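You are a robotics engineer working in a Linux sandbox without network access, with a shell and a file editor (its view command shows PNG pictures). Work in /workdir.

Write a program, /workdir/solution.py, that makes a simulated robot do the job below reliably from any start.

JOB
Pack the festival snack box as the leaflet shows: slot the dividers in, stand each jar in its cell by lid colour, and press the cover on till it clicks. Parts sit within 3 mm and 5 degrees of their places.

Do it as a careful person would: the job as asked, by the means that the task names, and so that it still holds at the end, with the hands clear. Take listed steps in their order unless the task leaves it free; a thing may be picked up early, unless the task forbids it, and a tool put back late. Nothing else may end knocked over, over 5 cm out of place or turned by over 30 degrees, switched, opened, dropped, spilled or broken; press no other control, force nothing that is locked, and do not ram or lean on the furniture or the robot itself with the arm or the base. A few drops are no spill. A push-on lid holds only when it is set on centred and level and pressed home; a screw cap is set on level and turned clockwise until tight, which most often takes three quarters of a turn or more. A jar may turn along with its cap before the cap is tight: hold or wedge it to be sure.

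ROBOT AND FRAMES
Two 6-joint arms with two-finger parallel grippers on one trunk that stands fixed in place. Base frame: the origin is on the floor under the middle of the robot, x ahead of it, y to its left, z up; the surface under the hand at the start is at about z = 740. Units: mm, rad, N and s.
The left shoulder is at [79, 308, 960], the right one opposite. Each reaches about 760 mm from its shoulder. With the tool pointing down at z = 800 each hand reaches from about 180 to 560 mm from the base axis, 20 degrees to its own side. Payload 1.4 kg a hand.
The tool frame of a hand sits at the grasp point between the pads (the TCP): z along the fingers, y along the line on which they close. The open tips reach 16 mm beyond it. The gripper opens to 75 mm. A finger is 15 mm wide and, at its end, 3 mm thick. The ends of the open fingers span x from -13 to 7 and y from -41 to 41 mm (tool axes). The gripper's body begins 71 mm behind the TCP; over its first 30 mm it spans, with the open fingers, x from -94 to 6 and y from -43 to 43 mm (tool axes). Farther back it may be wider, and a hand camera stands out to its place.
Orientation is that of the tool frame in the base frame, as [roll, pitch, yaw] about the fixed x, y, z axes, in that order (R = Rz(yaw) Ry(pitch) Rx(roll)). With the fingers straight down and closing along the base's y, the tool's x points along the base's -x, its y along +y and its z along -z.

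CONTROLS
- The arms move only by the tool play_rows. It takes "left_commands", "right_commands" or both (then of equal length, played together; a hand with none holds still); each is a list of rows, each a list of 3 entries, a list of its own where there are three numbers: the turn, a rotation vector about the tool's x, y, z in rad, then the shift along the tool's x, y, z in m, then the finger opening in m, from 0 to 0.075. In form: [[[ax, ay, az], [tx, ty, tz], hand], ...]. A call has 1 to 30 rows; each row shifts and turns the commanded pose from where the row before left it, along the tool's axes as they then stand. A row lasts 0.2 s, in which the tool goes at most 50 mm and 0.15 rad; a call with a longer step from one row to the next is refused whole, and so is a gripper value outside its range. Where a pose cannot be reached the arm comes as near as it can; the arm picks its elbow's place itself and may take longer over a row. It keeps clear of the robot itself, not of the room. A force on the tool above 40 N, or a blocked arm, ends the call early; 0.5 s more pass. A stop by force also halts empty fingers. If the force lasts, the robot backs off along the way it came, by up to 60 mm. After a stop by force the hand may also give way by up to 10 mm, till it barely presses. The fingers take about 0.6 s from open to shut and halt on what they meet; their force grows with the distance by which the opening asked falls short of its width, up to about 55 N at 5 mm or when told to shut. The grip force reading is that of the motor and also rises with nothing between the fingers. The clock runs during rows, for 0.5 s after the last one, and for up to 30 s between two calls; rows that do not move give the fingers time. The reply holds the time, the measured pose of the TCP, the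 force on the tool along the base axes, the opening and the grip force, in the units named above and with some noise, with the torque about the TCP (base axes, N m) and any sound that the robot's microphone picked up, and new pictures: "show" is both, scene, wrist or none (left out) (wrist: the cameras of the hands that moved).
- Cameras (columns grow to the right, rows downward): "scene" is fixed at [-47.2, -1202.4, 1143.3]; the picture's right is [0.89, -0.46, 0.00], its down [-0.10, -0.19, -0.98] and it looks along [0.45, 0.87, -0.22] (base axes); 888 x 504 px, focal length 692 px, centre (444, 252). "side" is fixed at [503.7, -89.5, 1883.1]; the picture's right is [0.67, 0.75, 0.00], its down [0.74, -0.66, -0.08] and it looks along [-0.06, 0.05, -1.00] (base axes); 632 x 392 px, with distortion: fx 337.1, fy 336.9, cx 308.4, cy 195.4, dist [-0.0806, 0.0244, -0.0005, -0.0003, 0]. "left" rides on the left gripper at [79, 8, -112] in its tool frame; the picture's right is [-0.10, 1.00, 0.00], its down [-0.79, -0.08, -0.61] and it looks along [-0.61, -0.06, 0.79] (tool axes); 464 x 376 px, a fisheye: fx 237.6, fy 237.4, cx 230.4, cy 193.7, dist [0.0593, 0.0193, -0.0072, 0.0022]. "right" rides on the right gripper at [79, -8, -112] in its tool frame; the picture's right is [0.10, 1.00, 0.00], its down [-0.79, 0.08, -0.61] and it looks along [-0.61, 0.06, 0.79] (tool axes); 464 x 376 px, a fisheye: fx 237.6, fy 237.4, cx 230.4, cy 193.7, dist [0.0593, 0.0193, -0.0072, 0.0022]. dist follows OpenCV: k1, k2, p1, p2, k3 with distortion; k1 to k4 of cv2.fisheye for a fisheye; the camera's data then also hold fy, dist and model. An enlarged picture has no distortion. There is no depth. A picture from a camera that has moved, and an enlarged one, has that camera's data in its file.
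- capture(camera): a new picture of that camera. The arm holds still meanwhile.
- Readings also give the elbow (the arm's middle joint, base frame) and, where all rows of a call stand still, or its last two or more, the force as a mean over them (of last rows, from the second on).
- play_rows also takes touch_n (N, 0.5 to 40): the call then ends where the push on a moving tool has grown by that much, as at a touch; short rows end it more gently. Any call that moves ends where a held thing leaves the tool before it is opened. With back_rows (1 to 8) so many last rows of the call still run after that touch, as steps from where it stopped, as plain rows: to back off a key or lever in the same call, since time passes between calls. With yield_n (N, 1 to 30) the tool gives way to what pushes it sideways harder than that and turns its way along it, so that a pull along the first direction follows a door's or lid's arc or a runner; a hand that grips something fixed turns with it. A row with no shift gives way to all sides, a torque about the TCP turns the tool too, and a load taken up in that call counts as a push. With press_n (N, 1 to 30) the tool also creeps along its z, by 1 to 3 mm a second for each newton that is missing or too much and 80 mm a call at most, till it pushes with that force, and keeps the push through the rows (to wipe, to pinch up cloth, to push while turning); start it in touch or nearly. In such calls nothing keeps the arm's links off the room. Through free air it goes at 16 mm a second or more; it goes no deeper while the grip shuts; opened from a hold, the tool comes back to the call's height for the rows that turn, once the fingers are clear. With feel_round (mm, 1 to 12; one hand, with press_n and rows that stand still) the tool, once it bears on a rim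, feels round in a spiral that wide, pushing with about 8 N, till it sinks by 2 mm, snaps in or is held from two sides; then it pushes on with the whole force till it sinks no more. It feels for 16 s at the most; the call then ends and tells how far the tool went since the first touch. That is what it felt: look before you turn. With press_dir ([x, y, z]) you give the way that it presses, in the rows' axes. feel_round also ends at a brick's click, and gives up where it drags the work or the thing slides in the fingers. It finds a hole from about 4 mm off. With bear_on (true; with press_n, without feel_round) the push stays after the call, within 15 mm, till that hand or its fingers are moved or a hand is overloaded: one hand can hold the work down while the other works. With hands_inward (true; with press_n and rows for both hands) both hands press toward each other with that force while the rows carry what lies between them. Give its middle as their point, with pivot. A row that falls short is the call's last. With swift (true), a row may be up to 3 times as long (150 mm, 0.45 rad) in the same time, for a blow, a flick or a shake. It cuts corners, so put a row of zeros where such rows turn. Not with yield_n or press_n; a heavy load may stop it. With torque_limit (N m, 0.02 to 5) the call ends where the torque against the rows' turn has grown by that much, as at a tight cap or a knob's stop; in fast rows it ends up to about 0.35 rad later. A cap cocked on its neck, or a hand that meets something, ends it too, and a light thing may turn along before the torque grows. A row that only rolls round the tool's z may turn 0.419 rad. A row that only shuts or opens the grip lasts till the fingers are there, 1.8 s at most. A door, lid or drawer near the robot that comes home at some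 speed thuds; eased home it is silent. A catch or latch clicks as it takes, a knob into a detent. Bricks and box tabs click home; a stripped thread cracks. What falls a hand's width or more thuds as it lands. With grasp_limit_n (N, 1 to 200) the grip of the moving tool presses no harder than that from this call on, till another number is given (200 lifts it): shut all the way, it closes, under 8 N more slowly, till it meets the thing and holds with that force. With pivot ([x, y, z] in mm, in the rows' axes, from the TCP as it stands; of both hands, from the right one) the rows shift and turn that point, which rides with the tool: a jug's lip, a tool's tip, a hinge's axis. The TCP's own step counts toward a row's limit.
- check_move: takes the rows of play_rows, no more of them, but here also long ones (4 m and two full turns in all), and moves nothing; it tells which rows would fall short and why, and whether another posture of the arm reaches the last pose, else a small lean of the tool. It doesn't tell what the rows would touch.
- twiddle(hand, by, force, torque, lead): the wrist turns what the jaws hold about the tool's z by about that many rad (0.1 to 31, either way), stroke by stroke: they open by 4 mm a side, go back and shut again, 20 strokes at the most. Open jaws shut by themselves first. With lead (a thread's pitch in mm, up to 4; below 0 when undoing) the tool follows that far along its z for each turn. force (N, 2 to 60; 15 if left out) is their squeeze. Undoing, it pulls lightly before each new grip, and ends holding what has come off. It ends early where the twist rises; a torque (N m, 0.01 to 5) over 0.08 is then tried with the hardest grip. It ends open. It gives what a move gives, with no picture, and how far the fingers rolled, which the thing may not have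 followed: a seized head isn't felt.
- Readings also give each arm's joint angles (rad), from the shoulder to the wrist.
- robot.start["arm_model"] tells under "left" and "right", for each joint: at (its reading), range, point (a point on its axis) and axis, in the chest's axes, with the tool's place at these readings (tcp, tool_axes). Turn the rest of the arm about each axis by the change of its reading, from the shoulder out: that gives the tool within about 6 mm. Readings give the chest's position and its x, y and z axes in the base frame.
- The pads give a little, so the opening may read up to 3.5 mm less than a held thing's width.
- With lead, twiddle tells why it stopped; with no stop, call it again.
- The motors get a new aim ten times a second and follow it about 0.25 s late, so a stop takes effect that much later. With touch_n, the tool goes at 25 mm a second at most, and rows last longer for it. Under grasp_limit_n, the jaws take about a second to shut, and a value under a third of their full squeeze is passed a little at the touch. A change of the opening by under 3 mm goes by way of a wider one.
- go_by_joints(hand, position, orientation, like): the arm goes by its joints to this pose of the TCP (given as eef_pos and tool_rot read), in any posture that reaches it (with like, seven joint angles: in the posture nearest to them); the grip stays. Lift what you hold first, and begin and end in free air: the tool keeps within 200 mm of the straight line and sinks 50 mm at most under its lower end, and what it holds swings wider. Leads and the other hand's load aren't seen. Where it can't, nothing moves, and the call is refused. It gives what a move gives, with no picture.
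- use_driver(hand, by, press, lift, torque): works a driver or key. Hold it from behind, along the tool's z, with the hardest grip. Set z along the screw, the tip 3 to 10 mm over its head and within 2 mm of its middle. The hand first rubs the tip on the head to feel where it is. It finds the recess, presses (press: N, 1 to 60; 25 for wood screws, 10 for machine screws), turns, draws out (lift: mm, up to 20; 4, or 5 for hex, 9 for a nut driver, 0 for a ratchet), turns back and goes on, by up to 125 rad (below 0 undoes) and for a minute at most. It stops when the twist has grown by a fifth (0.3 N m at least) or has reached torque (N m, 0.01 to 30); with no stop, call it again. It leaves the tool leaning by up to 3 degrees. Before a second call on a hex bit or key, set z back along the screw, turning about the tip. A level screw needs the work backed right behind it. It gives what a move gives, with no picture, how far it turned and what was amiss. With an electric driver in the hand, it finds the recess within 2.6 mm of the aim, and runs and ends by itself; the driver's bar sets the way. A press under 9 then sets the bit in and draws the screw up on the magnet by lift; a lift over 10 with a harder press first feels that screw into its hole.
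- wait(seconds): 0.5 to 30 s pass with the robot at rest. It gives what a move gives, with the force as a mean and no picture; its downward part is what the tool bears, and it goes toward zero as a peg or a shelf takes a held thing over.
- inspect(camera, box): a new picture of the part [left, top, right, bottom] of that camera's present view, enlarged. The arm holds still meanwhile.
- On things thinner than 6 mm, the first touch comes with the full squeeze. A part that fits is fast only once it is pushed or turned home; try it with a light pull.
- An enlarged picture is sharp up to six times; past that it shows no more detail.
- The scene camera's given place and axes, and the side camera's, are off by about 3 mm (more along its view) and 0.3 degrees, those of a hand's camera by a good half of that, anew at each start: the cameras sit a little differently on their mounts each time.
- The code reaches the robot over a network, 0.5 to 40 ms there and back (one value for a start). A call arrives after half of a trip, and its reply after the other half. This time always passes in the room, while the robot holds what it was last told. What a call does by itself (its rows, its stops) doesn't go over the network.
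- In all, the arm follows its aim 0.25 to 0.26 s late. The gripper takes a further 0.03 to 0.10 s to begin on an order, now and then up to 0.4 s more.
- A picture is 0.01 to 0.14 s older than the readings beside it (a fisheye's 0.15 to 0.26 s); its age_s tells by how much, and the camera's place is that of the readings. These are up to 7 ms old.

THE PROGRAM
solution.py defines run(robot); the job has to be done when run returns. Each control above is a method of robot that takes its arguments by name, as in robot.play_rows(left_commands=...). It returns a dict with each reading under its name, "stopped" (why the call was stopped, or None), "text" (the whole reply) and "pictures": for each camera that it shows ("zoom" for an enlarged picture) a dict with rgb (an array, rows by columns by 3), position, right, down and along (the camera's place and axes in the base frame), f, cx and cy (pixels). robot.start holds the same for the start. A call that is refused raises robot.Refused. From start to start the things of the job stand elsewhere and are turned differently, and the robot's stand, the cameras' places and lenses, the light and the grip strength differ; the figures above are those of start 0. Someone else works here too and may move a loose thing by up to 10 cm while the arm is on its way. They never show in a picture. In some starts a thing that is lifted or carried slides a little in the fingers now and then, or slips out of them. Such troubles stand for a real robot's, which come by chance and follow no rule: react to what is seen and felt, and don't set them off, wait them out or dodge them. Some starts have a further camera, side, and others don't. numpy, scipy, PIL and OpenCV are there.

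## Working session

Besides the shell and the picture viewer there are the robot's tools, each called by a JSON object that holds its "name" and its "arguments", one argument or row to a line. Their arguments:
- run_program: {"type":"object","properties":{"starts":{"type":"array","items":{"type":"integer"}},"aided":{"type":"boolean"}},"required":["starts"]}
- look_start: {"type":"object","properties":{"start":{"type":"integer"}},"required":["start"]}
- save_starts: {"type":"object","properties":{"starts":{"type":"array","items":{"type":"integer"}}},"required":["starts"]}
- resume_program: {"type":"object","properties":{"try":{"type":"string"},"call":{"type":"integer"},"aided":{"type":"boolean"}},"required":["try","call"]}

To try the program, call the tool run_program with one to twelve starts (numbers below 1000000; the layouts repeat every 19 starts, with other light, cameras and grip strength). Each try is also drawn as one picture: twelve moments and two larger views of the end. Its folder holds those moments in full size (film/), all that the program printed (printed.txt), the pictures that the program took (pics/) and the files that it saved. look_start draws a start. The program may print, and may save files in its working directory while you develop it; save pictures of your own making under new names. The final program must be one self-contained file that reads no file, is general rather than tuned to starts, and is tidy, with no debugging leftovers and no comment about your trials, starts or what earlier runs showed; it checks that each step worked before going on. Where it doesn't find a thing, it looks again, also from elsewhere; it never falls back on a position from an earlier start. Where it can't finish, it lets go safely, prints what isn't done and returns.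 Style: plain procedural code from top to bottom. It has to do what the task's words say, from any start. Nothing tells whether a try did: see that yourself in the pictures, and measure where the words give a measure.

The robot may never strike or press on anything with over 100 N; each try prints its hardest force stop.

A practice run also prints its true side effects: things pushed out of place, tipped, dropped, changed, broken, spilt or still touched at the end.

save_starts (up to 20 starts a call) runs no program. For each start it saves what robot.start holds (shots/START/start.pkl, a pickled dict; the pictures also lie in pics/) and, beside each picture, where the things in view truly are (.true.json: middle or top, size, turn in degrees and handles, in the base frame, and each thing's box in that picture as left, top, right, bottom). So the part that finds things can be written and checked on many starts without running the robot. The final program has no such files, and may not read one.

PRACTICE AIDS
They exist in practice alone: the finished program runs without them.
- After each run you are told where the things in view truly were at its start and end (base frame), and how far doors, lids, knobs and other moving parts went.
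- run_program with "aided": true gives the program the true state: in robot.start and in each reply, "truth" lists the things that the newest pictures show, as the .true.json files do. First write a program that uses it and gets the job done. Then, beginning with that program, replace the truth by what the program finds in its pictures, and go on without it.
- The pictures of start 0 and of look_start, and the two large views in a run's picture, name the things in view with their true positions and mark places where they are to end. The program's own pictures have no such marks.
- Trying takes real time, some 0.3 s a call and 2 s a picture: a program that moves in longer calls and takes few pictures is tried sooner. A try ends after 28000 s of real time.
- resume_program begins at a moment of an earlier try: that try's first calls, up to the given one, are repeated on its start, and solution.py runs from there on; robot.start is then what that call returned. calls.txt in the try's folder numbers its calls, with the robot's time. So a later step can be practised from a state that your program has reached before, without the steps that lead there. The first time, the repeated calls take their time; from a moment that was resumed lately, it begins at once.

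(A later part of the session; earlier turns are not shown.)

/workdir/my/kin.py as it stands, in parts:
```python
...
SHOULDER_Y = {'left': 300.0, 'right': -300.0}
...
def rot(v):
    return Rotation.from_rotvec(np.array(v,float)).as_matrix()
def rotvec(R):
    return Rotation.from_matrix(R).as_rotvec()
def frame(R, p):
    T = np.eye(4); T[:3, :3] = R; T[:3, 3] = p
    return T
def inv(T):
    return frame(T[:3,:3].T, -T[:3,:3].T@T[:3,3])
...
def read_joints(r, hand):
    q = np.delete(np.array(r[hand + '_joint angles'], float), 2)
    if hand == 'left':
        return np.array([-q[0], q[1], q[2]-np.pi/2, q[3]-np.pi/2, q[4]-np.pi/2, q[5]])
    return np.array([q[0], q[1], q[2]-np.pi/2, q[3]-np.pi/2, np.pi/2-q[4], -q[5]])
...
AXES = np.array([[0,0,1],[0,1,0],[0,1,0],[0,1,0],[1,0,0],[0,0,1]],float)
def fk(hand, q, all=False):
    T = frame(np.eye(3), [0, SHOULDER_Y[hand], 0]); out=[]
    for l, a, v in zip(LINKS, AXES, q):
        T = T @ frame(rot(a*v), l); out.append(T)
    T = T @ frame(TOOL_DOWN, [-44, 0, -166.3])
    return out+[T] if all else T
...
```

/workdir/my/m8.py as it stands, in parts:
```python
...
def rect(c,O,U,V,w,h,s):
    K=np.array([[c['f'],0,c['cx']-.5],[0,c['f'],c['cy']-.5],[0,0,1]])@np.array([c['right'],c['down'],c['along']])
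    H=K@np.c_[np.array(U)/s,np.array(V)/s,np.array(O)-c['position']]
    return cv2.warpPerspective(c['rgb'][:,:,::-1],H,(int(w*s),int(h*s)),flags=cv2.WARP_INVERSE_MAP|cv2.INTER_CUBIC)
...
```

View /workdir/my/a.png

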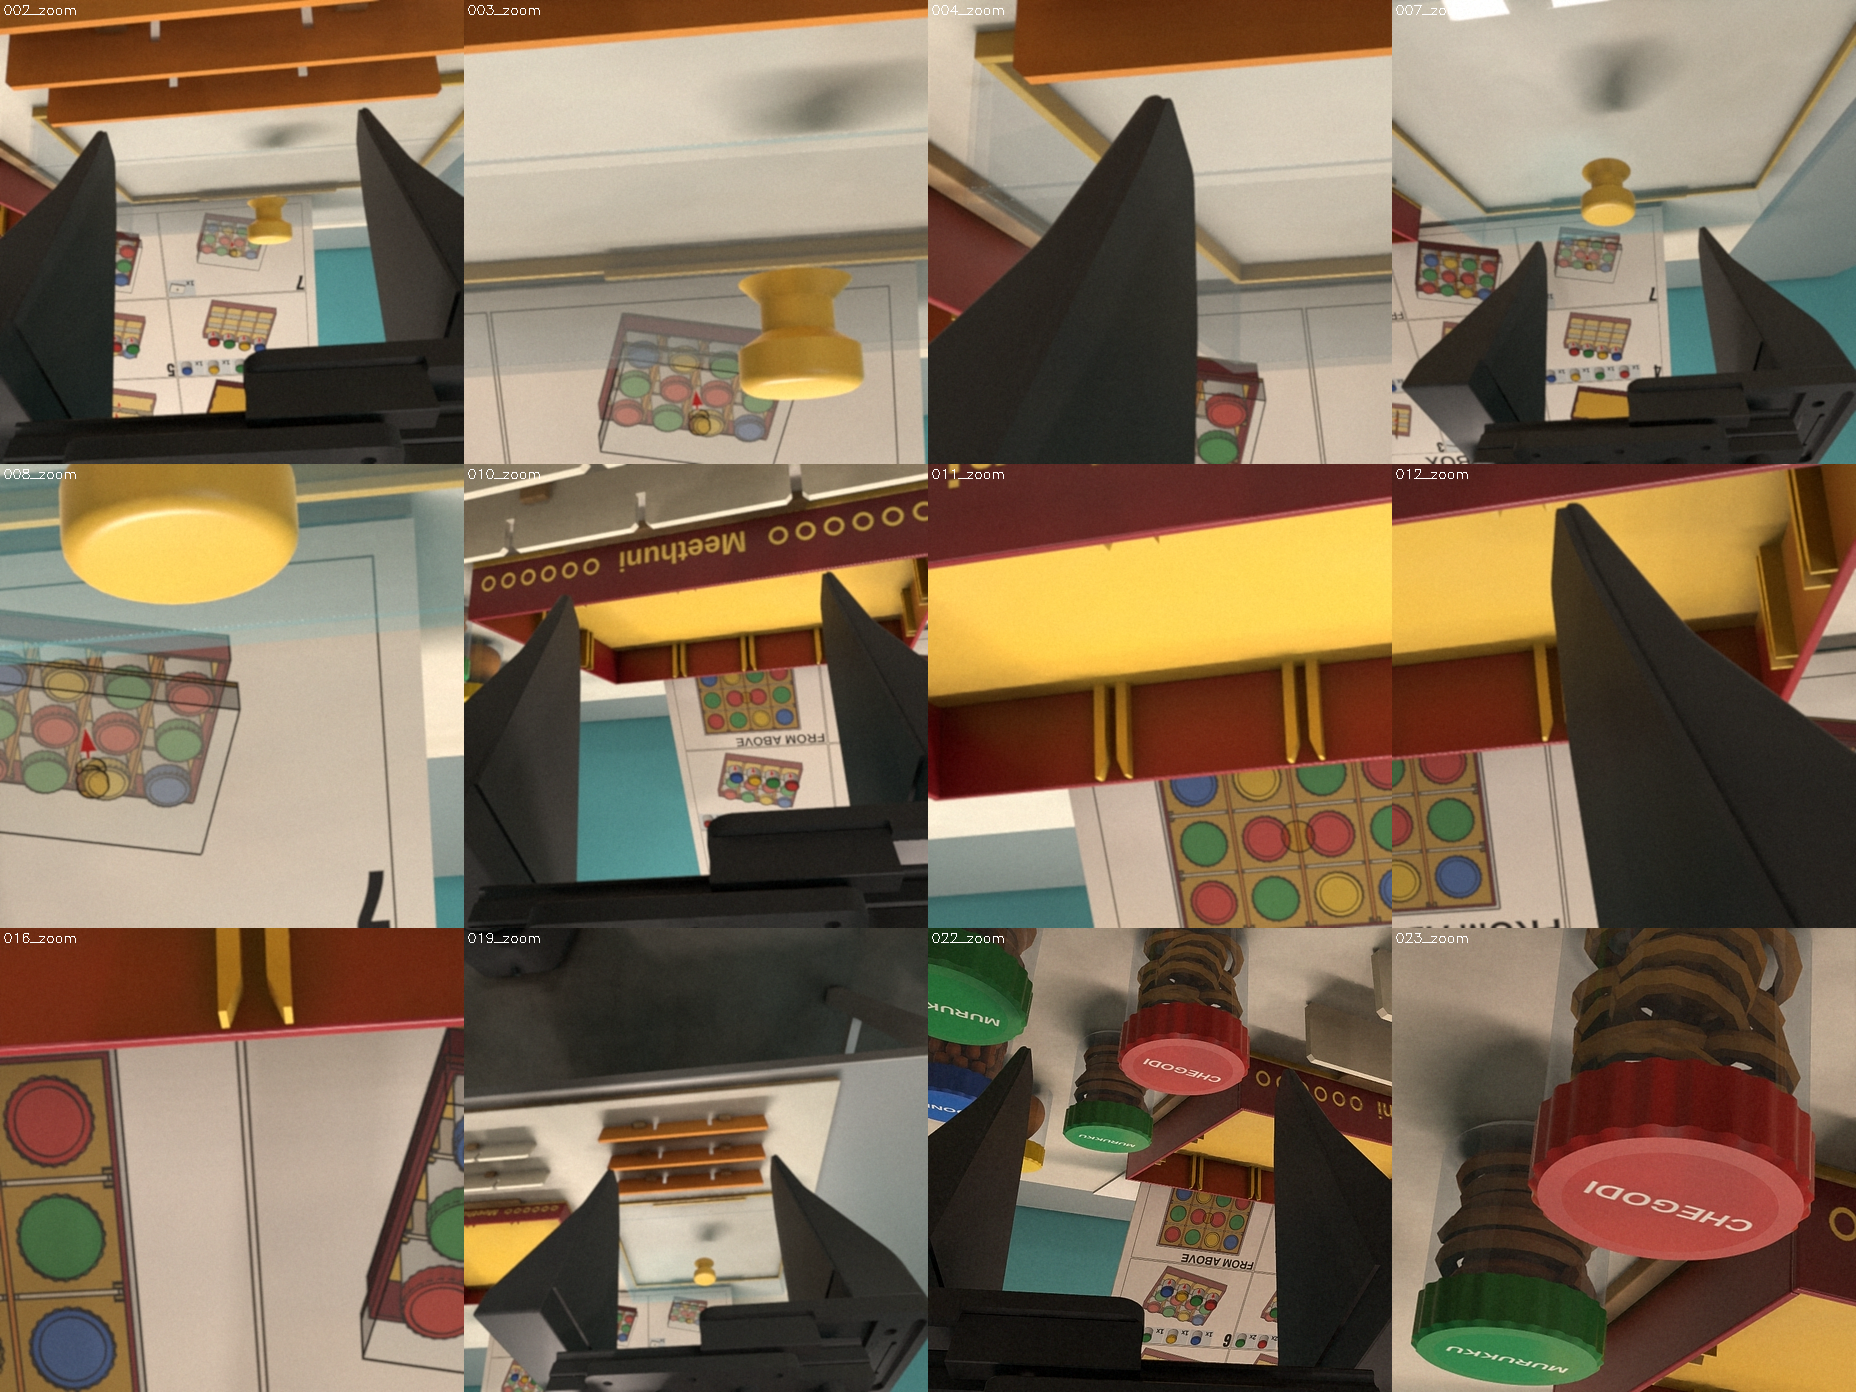

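```bash
cd /workdir && cat > my/vis.py <<'E'
import itertools
import cv2
from scipy.ndimage import maximum_filter1d, gaussian_filter1d, correlate1d
from scipy.spatial import ConvexHull

def shift(x=0.0, y=0.0, z=0.0, yaw=0.0):
    return frame(rot([0, 0, yaw]), [x, y, z])
def apply(T, P):
    return np.asarray(P, float) @ T[:3, :3].T + T[:3, 3]
def twist(v):
    return frame(rot(v[3:]), v[:3])
def untwist(T):
    return np.r_[T[:3, 3], rotvec(T[:3, :3])]
def skew(p):
    return np.array([[0, -p[2], p[1]], [p[2], 0, -p[0]], [-p[1], p[0], 0]])
def adjoint(T):
    R = T[:3, :3]
    return np.block([[R, skew(T[:3, 3]) @ R], [np.zeros((3, 3)), R]])

# material: usual value, lowest and highest of (log R/G, log G/B)
PAINT = {
    'board':  ((0.03, 0.12), (-0.2, -0.2), (0.3, 0.5)),
    'ivory':  ((0.05, 0.2), (-0.15, -0.15), (0.3, 0.8)),
    'maroon': ((0.95, 0.15), (0.35, -0.4), (2.6, 1.2)),
    'gold':   ((0.25, 1.0), (-0.05, 0.3), (0.55, 2.5)),
    'orange': ((0.7, 1.0), (0.3, 0.3), (1.2, 2.5)),
    'red':    ((1.2, 0.0), (0.25, -0.4), (2.8, 0.5)),
    'green':  ((-0.9, 0.55), (-2.8, 0.05), (-0.15, 1.6)),
    'blue':   ((-0.6, -0.8), (-2.0, -2.0), (0.0, -0.15)),
    'yellow': ((0.2, 1.4), (-0.05, 0.35), (0.5, 3.0)),
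    'snack':  ((0.3, 0.35), (-0.3, -0.3), (1.0, 1.5)),
    'hand':   ((0.05, 0.05), (-0.3, -0.3), (0.5, 0.8)),
}
PAINTS = list(PAINT)
USUAL, LOWEST, HIGHEST = (np.array([PAINT[p][k] for p in PAINTS]) for k in range(3))

def solid(points, paint, traced=True, spacing=4.0):
    points = np.array(points, float)
    hull = ConvexHull(points)
    planes = hull.equations[np.unique(hull.equations.round(4) + 0.0, axis=0, return_index=True)[1]]
    marks = []
    for i, near in enumerate(hull.neighbors if traced else []):
        for k, j in enumerate(near):
            if i < j and hull.equations[i, :3] @ hull.equations[j, :3] < 0.9999:
                a, b = points[np.delete(hull.simplices[i], k)]
                length = np.linalg.norm(b - a)
                count = int(length / spacing + 0.7)
                for t in (np.arange(count) + 0.5) / max(count, 1):
                    marks.append(np.r_[a + t * (b - a), (b - a) / length, hull.equations[i, :3], hull.equations[j, :3]])
    return dict(points=points, planes=planes, paint=PAINTS.index(paint), marks=np.reshape(marks, (-1, 12)),
                middle=points.mean(0), radius=np.linalg.norm(points - points.mean(0), axis=1).max())
def corners(xs, ys, zs):
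    return np.array(list(itertools.product(xs, ys, zs)), float)
def rings(*sizes, sides=32):
    a = np.arange(sides) * 2 * np.pi / sides
    return np.vstack([np.c_[r * np.cos(a), r * np.sin(a), np.full(sides, z)] for r, z in sizes])

def box_solids(hx=88.5, hy=117.5, wall=2.5, floor=3.0, top=33.0, rib=5.0, deep=5.5):
    out = [solid(corners((-hx, hx), (-hy, hy), (0, floor)), 'gold', False)]
    for s in (-1, 1):
        out.append(solid(corners((s * hx, s * (hx - wall)), (-hy, hy), (floor, top)), 'maroon'))
        out.append(solid(corners((-hx, hx), (s * hy, s * (hy - wall)), (floor, top)), 'maroon'))
        out.append(solid(corners((s * hx, s * (hx + 10)), (-58, 58), (0, 6.5)), 'snack', False))
        out.append(solid(corners((-50, 50), (s * hy, s * (hy + 10)), (0, 6.5)), 'snack', False))
        for side in (-1, 1):
            outline = [(side * u, z) for u, z in ((1.8, floor), (rib, floor), (rib, top), (4.2, top), (1.8, top - 4))]
            for at in (-58, 0, 58):
                out.append(solid([(s * (hx - wall - d), at + u, z) for u, z in outline for d in (0, deep)], 'gold'))
            for at in (-29, 29):
                out.append(solid([(at + u, s * (hy - wall - d), z) for u, z in outline for d in (0, deep)], 'gold'))
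    return out

def hand_solids(gap):
    out = [solid(corners((-94, 8), (-55, 55), (-110, -68)), 'hand', False)]
    for s in (-1, 1):
        g = gap / 2
        out.append(solid(np.vstack([corners((-5, 8), (s * (g - 2), s * (g + 5)), (18,)), corners((-70, 8), (s * (g - 1), s * (g + 32)), (-70,))]), 'hand', False))
    return out

def picture(p):
    rgb = p['rgb'].astype(np.float32)
    return dict(rgb=rgb, f=p['f'], centre=np.array([p['cx'] - 0.5, p['cy'] - 0.5]),
                read=frame(Rotation.from_matrix(np.c_[p['right'], p['down'], p['along']]).as_matrix(), p['position']))
def project(pic, P):
    return P[..., :2] / np.maximum(P[..., 2:], 1e-3) * pic['f'] + pic['centre']
def sample(image, uv):
    uv = uv.astype(np.float32)
    return cv2.remap(image, uv[..., 0], uv[..., 1], cv2.INTER_LINEAR, borderMode=cv2.BORDER_REPLICATE)
def tint(rgb):
    v = np.log(rgb + 8.0)
    return np.stack([v[..., 0] - v[..., 1], v[..., 1] - v[..., 2]], -1)

def cast(pic, scene, uv):
    """For each pixel: the paint, the number of the solid and the depth at which its ray first meets the scene."""
    rays = np.c_[(uv - pic['centre']) / pic['f'], np.ones(len(uv))]
    unit = rays / np.linalg.norm(rays, axis=1, keepdims=True)
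    depth, paint, owner = np.full(len(uv), 1e6), np.zeros(len(uv), int), np.full(len(uv), -1)
    number = -1
    for T, solids in scene:
        eye = inv(T)[:3, 3]
        for s in solids:
            number += 1
            c = apply(T, s['middle'])
            near = np.flatnonzero(c @ c - (unit @ c) ** 2 < s['radius'] ** 2)
            slope = rays[near] @ T[:3, :3] @ s['planes'][:, :3].T + 1e-12
            t = -(s['planes'][:, :3] @ eye + s['planes'][:, 3]) / slope
            enter = np.where(slope < 0, t, -1e9).max(1)
            hit = (enter < np.where(slope > 0, t, 1e9).min(1)) & (enter > 0) & (enter < depth[near])
            depth[near[hit]], paint[near[hit]], owner[near[hit]] = enter[hit], s['paint'], number
    return paint, owner, depth

def outline(pic, T, solids, others):
    """Visible outline points of the solids at T (camera frame), with the paints on their two sides."""
    eye = inv(T)[:3, 3]
    marks = np.vstack([np.c_[s['marks'], np.full((len(s['marks']), 2), (i, s['paint']))] for i, s in enumerate(solids)])
    view = marks[:, :3] - eye
    rim = np.sum(view * marks[:, 6:9], 1) * np.sum(view * marks[:, 9:12], 1) < 0
    P = apply(T, marks[:, :3])
    uv = project(pic, P)
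    keep = rim & (P[:, 2] > 20) & np.all((uv > 4) & (uv < np.array(pic['rgb'].shape[1::-1]) - 5), 1)
    marks, view, P, uv = marks[keep], view[keep], P[keep], uv[keep]
    plane = np.cross(view, marks[:, 3:6])
    plane *= np.sign(np.sum(plane * (marks[:, 6:9] + marks[:, 9:12]), 1))[:, None]
    normal = (plane @ T[:3, :3].T)[:, :2]
    normal /= np.linalg.norm(normal, axis=1, keepdims=True) + 1e-9
    paint, owner, depth = (a.reshape(4, -1) for a in cast(pic, [(T, solids)] + others, np.vstack([uv + k * normal for k in (-2.0, -0.2, 0.5, 2.5)])))
    keep = (owner[1] == marks[:, 12]) & (paint[0] == paint[1]) & (paint[2] == paint[3]) & (paint[1] != paint[2]) & (paint[2] != PAINTS.index('hand'))
    return marks[keep, :3], uv[keep], normal[keep], paint[1, keep], paint[2, keep]

def edge_scores(pic, uv, normal, inner, outer, reach):
    """How well each place along the normals looks like the step from the inner paint to the outer, and where exactly it lies."""
    steps = np.arange(-reach - 3, reach + 4)
    line = uv[:, None] + steps[:, None] * normal[:, None]
    along = normal[:, None, ::-1] * [1, -1]
    rgb = np.mean([sample(pic['rgb'], line + k * along) for k in (-1.5, -0.5, 0.5, 1.5)], 0)
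    a, b = (rgb[:, 1:-5] + rgb[:, 2:-4]) / 2, (rgb[:, 4:-2] + rgb[:, 5:-1]) / 2
    ta, tb = tint(a), tint(b)
    way = (USUAL[inner] - USUAL[outer]) * [1, 0.6]
    way /= np.linalg.norm(way, axis=1, keepdims=True) + 1e-9
    step = np.sum((ta - tb) * way[:, None], 2)
    bright = np.log((a.sum(2) + 24) / (b.sum(2) + 24))
    pale = (inner == PAINTS.index('ivory')) & (outer == PAINTS.index('board'))
    step[pale] = np.abs(bright[pale])
    dark = inner == PAINTS.index('hand')
    step[dark] = -bright[dark] / 2
    odd = np.maximum(np.maximum(LOWEST[inner][:, None] - ta, ta - HIGHEST[inner][:, None]), 0).sum(2)
    score = np.tanh(np.maximum(step - 0.04, 0) / 0.2) * np.exp(-(odd / 0.15) ** 2)
    slope = np.linalg.norm(rgb[:, 2:] - rgb[:, :-2], axis=2)
    slope = correlate1d(slope, [0.2, 0.6, 0.2], axis=1)
    before, here, after = slope[:, 1:-3], slope[:, 2:-2], slope[:, 3:-1]
    peak = (here >= before) & (here > after)
    exact = steps[3:-3] + np.where(peak, 0.5 * (before - after) / np.minimum(before - 2 * here + after, -1e-6), 0)
    return score * peak, exact

def fit(pic, T, solids, others, spread, search=True):
    """Moves the solids from T (camera frame) onto their outline. spread: 6 x n, one sigma each, in their own frame."""
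    rng = np.random.default_rng(0)
    n = spread.shape[1]
    z, found = np.zeros(n), dict(T=T, z=np.zeros(n), info=np.zeros((n, n)), share=0.0, count=0)
    for scale in ((1.0, 0.3, 0, 0) if search else (0, 0)):
        now = T @ twist(spread @ z)
        X, uv, normal, inner, outer = outline(pic, now, solids, others)
        if len(X) < 8:
            return found
        J = np.stack([np.sum((project(pic, apply(T @ twist(spread @ (z + 0.01 * e)), X)) - uv) * normal, 1) / 0.01 for e in np.eye(n)], 1)
        sway = np.median(np.linalg.norm(J, axis=1))
        reach = int(np.clip(3 * sway * scale + 3, 6, 90))
        score, exact = edge_scores(pic, uv, normal, inner, outer, reach)
        rows = np.arange(len(X))
        dz = np.zeros(n)
        if scale:
            cloud = rng.normal(size=(1500, n)) * 1.3 * scale
            few = rows[::len(X) // 250 + 1]
            for blur in np.geomspace(max(0.35 * sway * scale, 1.2), 1.0, 6):
                width = int(2 * blur) + 1
                padded = np.pad(score[few], ((0, 0), (width + 1, width + 1)))
                soft = np.max([np.roll(padded, k, 1) * np.exp(-0.5 * (k / blur) ** 2) for k in range(-width, width + 1)], 0)
                at = np.clip(np.rint(cloud @ J[few].T).astype(int) + reach + width + 1, 0, soft.shape[1] - 1)
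                merit = soft[np.arange(len(few)), at].mean(1) - 0.004 * np.sum((z + cloud) ** 2, 1)
                best = cloud[np.argsort(-merit)[:60]]
                pick = rng.integers(60, size=(3, 900))
                cloud = np.vstack([best, best[pick[0] // 3] + 0.5 * (best[pick[1]] - best[pick[2]])])
            dz = best[0]
        noise = 0.5 ** 2 * max(1.0, len(X) / 25)
        for slack in (3.0, 2.0, 1.5, 1.2, 1.0):
            miss = exact - (J @ dz)[:, None]
            k = np.argmax(score * np.exp(-0.5 * (miss / (1.5 * slack)) ** 2), 1)
            weight = score[rows, k] / (1 + (miss[rows, k] / slack) ** 2) ** 2
            info = J.T @ (J * weight[:, None]) / noise
            dz = np.linalg.solve(info + np.eye(n), J.T @ (weight * exact[rows, k]) / noise - z)
        z = z + dz
    good = (score[rows, k] > 0.2) & (np.abs(exact[rows, k] - J @ dz) < 1.5)
    return dict(T=T @ twist(spread @ z), z=z, info=info, share=good.mean(), count=int(good.sum()),
                dbg=(uv + normal * (J @ dz)[:, None], good, X, exact[rows, k] - J @ dz, inner, outer, normal))
E
cat > my/dbg.py <<'E'
import sys,pickle,time,glob
exec(open('/workdir/my/kin.py').read()); exec(open('/workdir/my/vis.py').read())
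np.set_printoptions(precision=2,suppress=True,linewidth=180)
def draw(pic,*fits,txt=''):
    im=np.ascontiguousarray(pic['rgb'][:,:,::-1].astype(np.uint8))
    for r in fits:
        if 'dbg' not in r: continue
        for p,g in zip(*r['dbg'][:2]): cv2.circle(im,tuple(np.rint(p*16).astype(int)),14,(255,255,0) if g else (255,0,255),-1,cv2.LINE_AA,4)
    cv2.putText(im,txt,(3,455),0,.5,(255,255,255),1)
    return im
def mont(ims,cols=4,out='/workdir/my/a.png',sc=1):
    ims=list(ims)
    while len(ims)%cols: ims.append(ims[0]*0)
    M=np.vstack([np.hstack(ims[i:i+cols]) for i in range(0,len(ims),cols)])
    cv2.imwrite(out,cv2.resize(M,None,fx=sc,fy=sc,interpolation=cv2.INTER_AREA))
E
cat > my/m9.py <<'E'
exec(open('/workdir/my/dbg.py').read())
BOX=box_solids();OUT={}
for run,B in (('004_start8',shift(467,50,752)),('004_start12',shift(517,50,752)),('005_start12',shift(517,50,752))):
  L=pickle.load(open(f'runs/{run}/log.pkl','rb'));ims=[];t0=time.time()
  for m in L:
    if m['kind']=='move': last=m
    if m['kind']!='pic' or m['cam'] not in('left','right'): continue
    pic=picture(m['pic']);h=m['cam'];tool=fk(h,m['q']);C=pic['read']
    sp=adjoint(inv(B)@tool)@np.diag([7,7,7,.05,.05,.05])
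    r=fit(pic,inv(C)@B,BOX,[(inv(C)@tool,hand_solids(75))],sp)
    true=B@inv(r['T'])@inv(C)@tool
    OUT.setdefault((run,h),[]).append(dict(true=true,tool=tool,q=m['q'],move=last,share=r['share'],info=r['info'],mount=inv(tool)@C,T=r['T'],dbg=r['dbg'],f=pic['f'],centre=pic['centre']))
    ims.append(draw(pic,r,txt=f"{r['share']:.2f} {r['count']}"))
  print(run,(time.time()-t0)/len(ims))
  if run=='004_start12': mont(ims[:4]+ims[-4:])
for k,v in OUT.items():
    print(k,np.array([o['share'] for o in v]))
    if k[0][2]=='4':
      for o in v[:8]: print('  ',o['true'][:3,3]-o['tool'][:3,3],np.degrees(rotvec(o['true'][:3,:3]@o['tool'][:3,:3].T)),np.degrees(o['q']).round())
pickle.dump(OUT,open('my/cal.pkl','wb'))
E
python3 my/m9.py
```

```text
004_start8 0.09524460272355513
004_start12 0.09125906229019165
005_start12 0.09240379458979557
('004_start8', 'left') [0.77 0.76 0.69 0.78 0.87 0.8  0.79 0.79 0.84 0.84 0.73 0.85 0.74 0.73 0.75 0.84 0.83 0.79 0.79 0.77 0.77 0.82]
   [ 0.44 -5.8  -1.8 ] [ 0.28 -1.62  0.4 ] [-28.  36. -10. -30.  -2.  -7.]
   [ 1.5  -8.11 -1.49] [ 0.21 -1.88  0.34] [-28.  27.  -6. -24.   7.  41.]
   [ 3.42 -2.44 -2.03] [-0.38 -1.34  0.11] [-30.  30. -13. -19.   5.  65.]
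   [ 1.65 -4.83 -0.2 ] [-0.5  -1.8   0.57] [-37.  18.  15. -52.  12.  33.]
   [ 0.83 -4.35 -1.28] [-0.27 -1.33  0.43] [-24.  32. -14. -32.  -7. -20.]
   [ 0.11 -2.44 -4.24] [-0.44 -1.13  0.42] [-30.  56. -41. -23.  -4.  -2.]
   [ 2.45 -3.1  -2.33] [-0.65 -1.8   0.35] [-41.  39. -15. -29.  14.  51.]
   [-2.13 -6.19 -3.01] [-0.62 -1.35  0.12] [-30.  36. -15. -35.  -1. -27.]
('004_start8', 'right') [0.68 0.72 0.62 0.66 0.65 0.72 0.68 0.77 0.68 0.65 0.81 0.81 0.73 0.8  0.68 0.68 0.8  0.78 0.75 0.78 0.64 0.69]
   [ 2.11  1.94 -5.75] [ 0.45 -0.21  1.01] [ 48.  51. -38. -22.  -2.  15.]
   [ 1.42  0.38 -6.34] [ 0.01 -0.55  0.89] [ 43.  50. -42. -15.  -8. -49.]
   [2.38 4.47 0.11] [-0.3  -0.25  0.6 ] [ 48.  35.  -4. -51.  -2.   8.]
   [ 1.87  3.96 -0.08] [-0.25 -0.23  0.8 ] [ 41.  31.  -3. -40.   6.   5.]
   [ 0.16  6.86 -1.8 ] [-0.34 -0.68  1.33] [ 47.  35.  -9. -40.   3.  35.]
   [ 0.77  5.4  -2.28] [-0.04 -0.92  1.09] [ 46.  34. -13. -42.  -4.  -9.]
   [ 4.89  2.97 -3.73] [-0.36  1.21  1.14] [ 37.  38. -20. -36.  -2.   6.]
   [ 0.66  6.88 -5.84] [ 0.45 -0.48  1.09] [ 40.  30. -13. -24.   5.  64.]
('004_start12', 'left') [0.87 0.76 0.73 0.93 0.75 0.89 0.91 0.87 0.86 0.89 0.78 0.77 0.77 0.83 0.8  0.81 0.74 0.82 0.91 0.88 0.77 0.81]
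   [-0.02  5.8  -5.81] [ 0.34  2.88 -1.2 ] [-25.  47. -29. -22.  -2.  -7.]
   [ 1.66  3.78 -4.95] [ 0.98  2.63 -0.87] [-26.  42. -33. -12.   5.  66.]
   [-0.47  4.06 -7.11] [ 1.78  2.89 -1.19] [-33.  27.   3. -49.  12.  33.]
   [-0.71  3.44 -6.23] [ 0.6   2.89 -1.6 ] [-21.  44. -35. -23.  -7. -19.]
   [ 0.97  8.52 -5.69] [ 1.41  3.25 -1.  ] [-37.  51. -33. -21.  14.  51.]
   [-1.38  5.02 -7.79] [ 0.96  2.69 -1.61] [-27.  49. -39. -25.  -2. -27.]
   [-1.1   2.03 -5.66] [ 0.6   2.47 -1.42] [-19.  20.   2. -43.  -9. -21.]
   [-1.33  3.9  -5.12] [ 1.17  2.81 -1.39] [-25.  42. -13. -41.  -2.  -8.]
('004_start12', 'right') [0.79 0.79 0.77 0.79 0.81 0.84 0.85 0.81 0.89 0.82 0.83 0.85 0.82 0.87 0.76 0.81 0.76 0.75 0.82 0.87 0.8  0.82]
   [ 4.19 -1.53 -3.32] [-1.79  1.39  4.4 ] [ 33.  51. -41. -27.  -2.   6.]
   [ 6.66  0.22 -3.6 ] [-0.47  0.04  3.99] [ 36.  41. -31. -17.   5.  64.]
   [ 4.01 -4.34 -6.02] [-2.42 -1.08  3.58] [ 40.  44. -16. -54.   7.   1.]
   [ 4.28 -3.78 -4.1 ] [-1.57  0.11  4.07] [ 43.  46. -28. -39.   4.   6.]
   [ 6.41 -1.58 -4.77] [-0.45  0.41  4.15] [ 37.  51. -46.  -8.   6.  30.]
   [ 4.16 -0.61 -7.13] [-0.6  -0.69  3.88] [ 31.  51. -50. -11.  13.  67.]
   [ 4.77 -2.22  0.11] [-1.6   1.04  4.13] [ 35.  38. -19. -28.  -3. -35.]
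   [ 1.85 -2.6  -5.27] [-1.19  0.62  4.24] [ 39.  50. -42. -15.  -4. -11.]
('005_start12', 'left') [0.79 0.79 0.8  0.78 0.77 0.79 0.78 0.78 0.77 0.78 0.8  0.78 0.78 0.78 0.78 0.8  0.8  0.81 0.79 0.81 0.81 0.79 0.78 0.75 0.77 0.78 0.77 0.78 0.8  0.76 0.78 0.8  0.78 0.79 0.78
 0.76 0.79 0.78]
```

View /workdir/my/a.png

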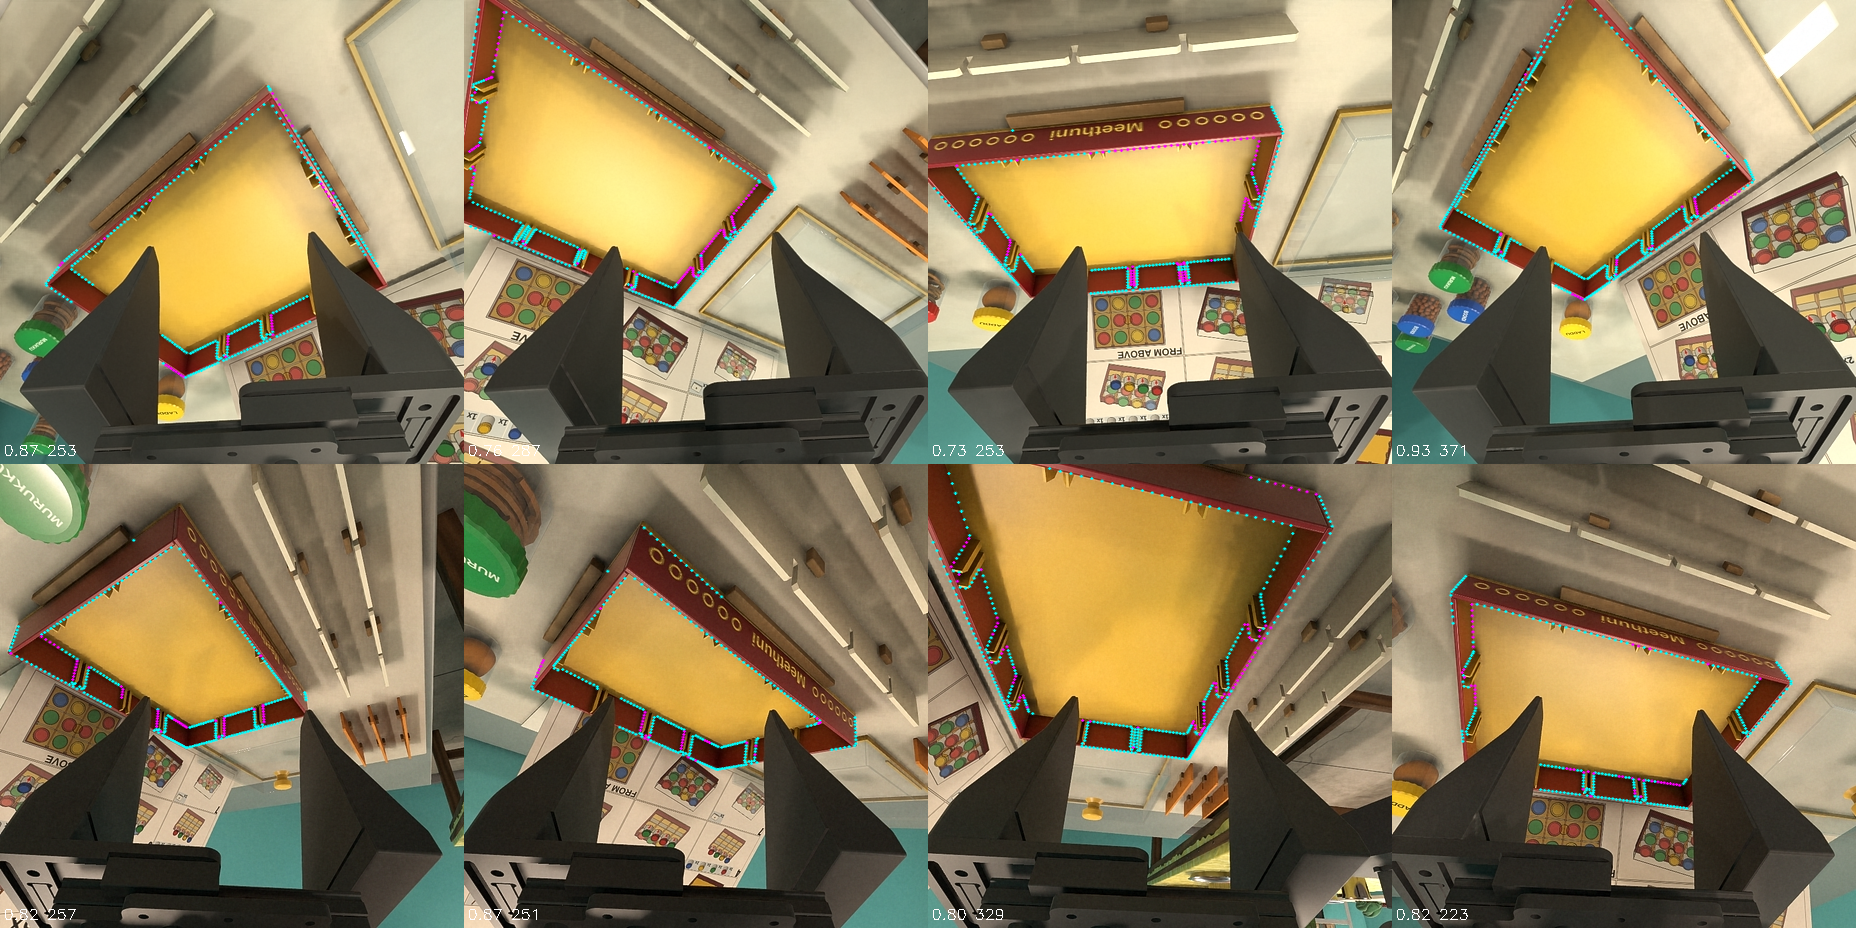

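```bash
cd /workdir && cat > my/m10.py <<'E'
exec(open('/workdir/my/dbg.py').read())
import inspect
D={k:v.default for k,v in inspect.signature(box_solids).parameters.items()}
OUT=pickle.load(open('my/cal.pkl','rb'))
H=0;g=0;res=[]
for k,v in OUT.items():
  if k[0][2]!='4': continue
  for o in v:
    uv,good,X,r,inner,outer,nm=o['dbg'];X=X[good];r=r[good];nm=nm[good];inner=inner[good];T=o['T']
    u0=project(o,apply(T,X))
    def d(Y): return np.sum((project(o,apply(T,Y))-u0)*nm,1)/1e-3
    J=np.stack([d(apply(twist(e*1e-3),X)) for e in np.eye(6)],1)
    A=np.abs(X);S=np.sign(X);ex,ey,ez=np.eye(3);cl=lambda a,b:np.abs(a-b)<1e-3
    ux=X[:,0]-np.sign(X[:,0])*29;uy=X[:,1]-np.round(X[:,1]/58)*58;rib=inner==3
    F=[(cl(A[:,0],D['hx'])*S[:,0])[:,None]*ex,(cl(A[:,0],D['hx']-D['wall'])*S[:,0])[:,None]*ex,(cl(A[:,1],D['hy'])*S[:,1])[:,None]*ey,(cl(A[:,1],D['hy']-D['wall'])*S[:,1])[:,None]*ey,
       cl(X[:,2],D['top'])[:,None]*ez,(rib*cl(abs(ux),D['rib'])*np.sign(ux))[:,None]*ex+(rib*cl(abs(uy),D['rib'])*np.sign(uy))[:,None]*ey,
       (cl(A[:,0],D['hx']-D['wall']-D['deep'])*S[:,0])[:,None]*ex+(cl(A[:,1],D['hy']-D['wall']-D['deep'])*S[:,1])[:,None]*ey]
    K=np.stack([d(X+1e-3*f) for f in F]+[(inner==2)*1.-(inner==3)*1.],1)
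    P=np.eye(len(X))-J@np.linalg.pinv(J)
    H=H+K.T@P@K;g=g+K.T@P@r;res.append(r.std())
print(D,np.linalg.solve(H,g),np.mean(res))
E
python3 my/m10.py; sed -i 's/hx=88.5, hy=117.5/hx=89.5, hy=118.5/' my/vis.py; python3 my/m9.py | grep start; python3 my/m10.py
```

```text
{'hx': 88.5, 'hy': 117.5, 'wall': 2.5, 'floor': 3.0, 'top': 33.0, 'rib': 5.0, 'deep': 5.5} [ 0.84  0.84  0.89  0.97 -0.83 -0.13  0.88  0.06] 0.47956139298497197
004_start8 0.07764649933034723
004_start12 0.06214818629351529
005_start12 0.05813408525366532
('004_start8', 'left') [0.78 0.77 0.72 0.79 0.84 0.84 0.78 0.79 0.87 0.83 0.71 0.88 0.77 0.75 0.73 0.84 0.88 0.81 0.8  0.78 0.74 0.84]
('004_start8', 'right') [0.7  0.71 0.69 0.68 0.71 0.74 0.74 0.79 0.71 0.63 0.79 0.8  0.72 0.79 0.71 0.66 0.8  0.78 0.75 0.76 0.67 0.65]
('004_start12', 'left') [0.9  0.76 0.75 0.91 0.8  0.89 0.93 0.88 0.87 0.92 0.8  0.75 0.79 0.84 0.81 0.86 0.75 0.83 0.91 0.91 0.74 0.83]
('004_start12', 'right') [0.76 0.82 0.82 0.85 0.77 0.85 0.86 0.8  0.91 0.79 0.85 0.87 0.81 0.89 0.8  0.8  0.79 0.8  0.84 0.85 0.82 0.81]
('005_start12', 'left') [0.8  0.8  0.79 0.79 0.79 0.8  0.79 0.8  0.8  0.81 0.79 0.79 0.79 0.78 0.78 0.81 0.81 0.81 0.81 0.82 0.84 0.8  0.78 0.77 0.8  0.8  0.76 0.77 0.81 0.78 0.79 0.76 0.79 0.8  0.77
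{'hx': 89.5, 'hy': 118.5, 'wall': 2.5, 'floor': 3.0, 'top': 33.0, 'rib': 5.0, 'deep': 5.5} [ 0.08  0.05  0.14  0.19 -0.8  -0.16  0.09  0.04] 0.4249530927469168
```

```bash
cd /workdir && sed -i 's/floor=3.0, top=33.0, rib=5.0/floor=3.6, top=32.8, rib=4.85/' my/vis.py; python3 my/m9.py >/dev/null; python3 my/m10.py; cat > my/m11.py <<'E'
exec(open('/workdir/my/dbg.py').read())
OUT=pickle.load(open('my/cal.pkl','rb'))
def jac(h,q):
    F=fk(h,q,True);p=F[-1][:3,3]
    return np.array([np.r_[np.cross(T[:3,:3]@a,p-T[:3,3]),T[:3,:3]@a] for T,a in zip(F,AXES)]).T,F
def grav(F):
    m=[0,0,1.5,1.0,.5,.7];t=np.zeros(6)
    P=[F[0][:3,3],F[1][:3,3],F[2][:3,3],F[3][:3,3],F[4][:3,3],apply(F[5],[0,0,-70])]
    for j in range(6):
        for k in range(j,6): t[j]+=np.cross(P[k]-F[j][:3,3],[0,0,-m[k]*.01])@(F[j][:3,:3]@AXES[j])
    return t
W=np.array([1,1,1,250,250,250])
def feats(h,o,kind):
    J,F=jac(h,o['q']);T=F[-1];R=T[:3,:3];C=[np.eye(6)[:,:3]*10,J*.03]
    if 't' in kind: C.append(np.block([[R*5,R*0],[R*0,R*.03]]))
    if 'g' in kind: C.append(J*grav(F)*np.array([0,.003,.003,.02,.02,0]))
    if 'b' in kind: C.append(J*np.clip((o['move']['qc']-o['q'])/np.radians([.4,1.5,1,.9,.8,.8]),-1,1)*.003)
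    if 'r' in kind: C.append(np.vstack([-skew(T[:3,3]-[60,SHOULDER_Y[h],960]),np.eye(3)])*.01)
    if 's' in kind: C.append(J*o['q']*.02)
    return np.hstack(C)*W[:,None]
for k,v in OUT.items():
    Y=np.array([np.r_[o['true'][:3,3]-o['tool'][:3,3],rotvec(o['true'][:3,:3]@o['tool'][:3,:3].T)]*W for o in v])
    print(k,untwist(v[0]['mount']),np.std([untwist(o['mount']) for o in v],0))
    if k[0][2]=='5':
        for o,y in list(zip(v,Y))[:20]: print(y[:3],np.degrees(y[3:]/250),np.degrees(o['move']['qc']-o['q']),np.degrees(o['q']-read_joints(o['move']['r'],'left')))
        continue
    for kind in ('','t','tg','tb','ts','tgb','tgbrs'):
        A=np.vstack([feats(k[1],o,kind) for o in v]);x=np.linalg.solve(A.T@A+.3*np.eye(A.shape[1]),A.T@Y.ravel())
        r=(Y.ravel()-A@x).reshape(-1,6)
        print('  %6s'%kind,r.std(0)[:3],np.degrees(r.std(0)[3:]/250))
        if kind=='tgb': print('        base',x[:3]*10,'off',np.degrees(x[3:9]*.03),'tool',x[9:12]*5,np.degrees(x[12:15]*.03),'\n        g',x[15:21],'b',np.degrees(x[21:27]*.003))
E
python3 my/m11.py
```

```text
{'hx': 89.5, 'hy': 118.5, 'wall': 2.5, 'floor': 3.6, 'top': 32.8, 'rib': 4.85, 'deep': 5.5} [ 0.01 -0.    0.13  0.14 -0.35 -0.05  0.06  0.05] 0.40571652406791237
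('004_start8', 'left') [  78.88    8.75 -112.63   -0.5    -0.55    1.6 ] [0.36 0.26 0.15 0.   0.   0.  ]
         [1.08 1.29 0.95] [0.27 0.27 0.15]
       t [0.88 1.22 0.91] [0.28 0.16 0.15]
      tg [0.8  1.21 0.84] [0.27 0.15 0.15]
      tb [0.47 0.99 0.87] [0.26 0.14 0.08]
      ts [0.8  1.15 0.9 ] [0.28 0.15 0.15]
     tgb [0.44 0.99 0.83] [0.26 0.12 0.08]
        base [-6.13 -2.68 -3.79] off [-0.01 -0.65 -0.81 -1.24  0.81  0.17] tool [-0.78 -1.   -2.78] [ 0.13 -0.41 -0.08] 
        g [ 0.    0.25  0.93 -0.23  0.23  0.  ] b [-0.26 -0.03 -0.12 -0.12 -0.06 -0.1 ]
   tgbrs [0.4  0.88 0.67] [0.25 0.13 0.09]
('004_start8', 'right') [  79.48   -8.27 -111.28   -0.54   -0.48    1.41] [0.47 0.33 0.3  0.   0.   0.  ]
         [1.83 1.31 1.64] [0.45 0.59 0.22]
       t [1.27 0.92 1.5 ] [0.43 0.59 0.22]
      tg [1.28 0.91 1.5 ] [0.43 0.58 0.22]
      tb [1.29 0.81 1.57] [0.39 0.55 0.18]
      ts [1.31 0.89 1.44] [0.43 0.58 0.22]
     tgb [1.3  0.83 1.59] [0.38 0.54 0.18]
        base [-4.19 -1.36  6.43] off [ 0.06  0.88 -1.06 -1.42 -0.04  0.52] tool [-2.26  0.1   1.46] [ 0.16  0.19 -0.53] 
        g [ 0.    0.07  0.91  0.62 -0.26  0.  ] b [-0.17 -0.09 -0.14 -0.13 -0.16 -0.18]
   tgbrs [1.31 0.82 1.58] [0.38 0.53 0.17]
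('004_start12', 'left') [  78.91    7.08 -112.46   -0.5    -0.55    1.6 ] [0.31 0.19 0.15 0.   0.   0.  ]
         [1.03 1.28 1.22] [0.19 0.22 0.19]
       t [0.86 1.13 1.22] [0.16 0.23 0.19]
      tg [0.77 1.2  1.21] [0.15 0.21 0.19]
      tb [0.74 0.65 1.05] [0.16 0.2  0.07]
      ts [0.76 1.14 1.2 ] [0.14 0.21 0.17]
     tgb [0.72 0.64 1.05] [0.13 0.17 0.07]
        base [ 6.19 -0.86  2.36] off [ 0.46  0.26 -0.44  2.01 -0.65 -0.82] tool [2.18 0.26 1.4 ] [-0.  -0.2  0.8] 
        g [0.   0.27 0.01 0.95 0.15 0.  ] b [-0.22 -0.1  -0.11 -0.13 -0.22 -0.17]
   tgbrs [0.7  0.58 1.  ] [0.13 0.17 0.06]
('004_start12', 'right') [  79.33   -6.85 -111.44   -0.53   -0.49    1.42] [0.42 0.27 0.21 0.   0.   0.  ]
         [1.53 1.22 1.84] [0.27 0.47 0.18]
       t [1.38 0.91 1.8 ] [0.27 0.47 0.18]
      tg [1.29 0.84 1.76] [0.25 0.43 0.18]
      tb [1.24 0.6  1.57] [0.27 0.43 0.14]
      ts [1.33 0.89 1.71] [0.25 0.44 0.18]
     tgb [1.2  0.55 1.54] [0.26 0.42 0.14]
        base [ 2.33  6.84 -4.54] off [-0.58 -1.55  0.73  0.97 -0.15  2.45] tool [ 1.35 -1.2  -0.57] [-0.12  0.05 -2.34] 
        g [ 0.    0.51 -0.56  0.71  0.26  0.  ] b [-0.2  -0.15  0.02  0.   -0.18 -0.04]
   tgbrs [1.21 0.54 1.51] [0.26 0.4  0.13]
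('005_start12', 'left') [  78.59    7.22 -112.54   -0.5    -0.55    1.6 ] [0.14 0.2  0.14 0.   0.   0.  ]
[-2.51  7.65 -5.85] [ 1.03  2.39 -1.43] [-0.06 -0.16  0.94 -0.26  0.22  0.42] [-0.05  0.    0.1  -0.13 -0.06 -0.02]
[-2.83  6.51 -5.3 ] [ 1.04  2.34 -1.55] [0.04 0.49 0.47 0.03 0.56 0.66] [-0.    0.13 -0.13  0.03 -0.01 -0.07]
[-2.42  5.95 -4.88] [ 0.91  2.26 -1.79] [ 0.22  1.38 -0.4   0.64  0.53  0.66] [ 0.02 -0.1   0.22 -0.13  0.08  0.06]
[-2.75  6.3  -4.76] [ 0.88  2.34 -1.7 ] [ 0.35  1.89 -0.72  0.87  0.67  0.75] [ 0.08 -0.06  0.02  0.04 -0.06  0.1 ]
[-2.89  5.76 -4.8 ] [ 0.91  2.4  -1.71] [ 0.53  1.9  -1.28  1.06  0.63  0.73] [-0.01  0.02  0.05 -0.05  0.03  0.01]
[-2.32  5.71 -2.7 ] [ 0.58  2.26 -1.81] [ 0.62  1.51 -1.37  0.89  0.49  0.63] [-0.02  0.09 -0.21  0.11 -0.06  0.01]
[-2.94  6.27 -4.94] [ 0.83  2.48 -1.66] [ 0.42  0.89 -0.88  0.44  0.03  0.22] [-0.02 -0.07  0.17 -0.12  0.01  0.01]
[-2.93  6.58 -5.27] [ 0.89  2.47 -1.59] [ 0.16  0.11 -0.23 -0.13 -0.24 -0.14] [ 0.04 -0.06  0.04  0.   -0.01 -0.04]
[-2.69  7.69 -5.57] [ 0.98  2.53 -1.45] [ 0.05 -0.72  0.44 -0.67 -0.64 -0.53] [-0.05 -0.   -0.05  0.09  0.1   0.05]
[-1.93  8.45 -5.89] [ 1.03  2.5  -1.34] [-0.06 -1.39  0.85 -0.98 -0.64 -0.75] [-0.02  0.    0.07 -0.05 -0.   -0.04]
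[-1.55  9.62 -5.88] [ 1.1   2.49 -1.2 ] [-0.15 -2.13  1.17 -0.96 -0.92 -0.67] [ 0.04 -0.04 -0.01 -0.   -0.01 -0.02]
[-1.66  9.7  -6.69] [ 1.05  2.52 -1.22] [-0.29 -2.41  1.15 -1.05 -0.76 -0.69] [-0.02  0.04 -0.04  0.04  0.   -0.01]
[-1.64 10.04 -7.64] [ 1.2   2.57 -1.12] [-0.38 -2.15  0.81 -0.87 -0.95 -0.71] [-0.01  0.04 -0.1   0.09 -0.04  0.05]
[-1.61  9.47 -6.59] [ 1.24  2.45 -1.08] [-0.51 -2.28  0.98 -1.08 -0.74 -0.8 ] [ 0.03 -0.03 -0.02 -0.03 -0.02 -0.04]
[-1.36  9.93 -7.04] [ 1.25  2.44 -1.08] [-0.38 -2.06  0.78 -1.11 -0.94 -1.09] [-0.01  0.    0.07 -0.04  0.06  0.01]
[-1.34 10.3  -7.11] [ 1.45  2.37 -1.02] [-0.32 -2.57  1.39 -1.22 -0.9  -1.05] [-0.04  0.15 -0.19  0.19  0.03  0.06]
[-1.72  9.6  -6.87] [ 1.28  2.44 -1.17] [-0.15 -1.79  0.85 -0.77 -0.35 -0.5 ] [-0.02  0.14 -0.29  0.19 -0.01  0.04]
[-1.65  8.52 -6.5 ] [ 1.2   2.41 -1.3 ] [-0.01 -0.83 -0.17 -0.01 -0.08 -0.14] [ 0.04 -0.05 -0.02 -0.01  0.12 -0.02]
[-2.29  7.74 -6.11] [ 1.07  2.41 -1.45] [ 0.07 -0.12 -0.62  0.43  0.32  0.28] [ 0.05  0.02 -0.09 -0.    0.   -0.02]
[-2.72  6.54 -5.68] [ 1.06  2.34 -1.61] [ 0.2   0.67 -0.47  0.19  0.58  0.6 ] [-0.11 -0.    0.03  0.    0.03  0.07]
```

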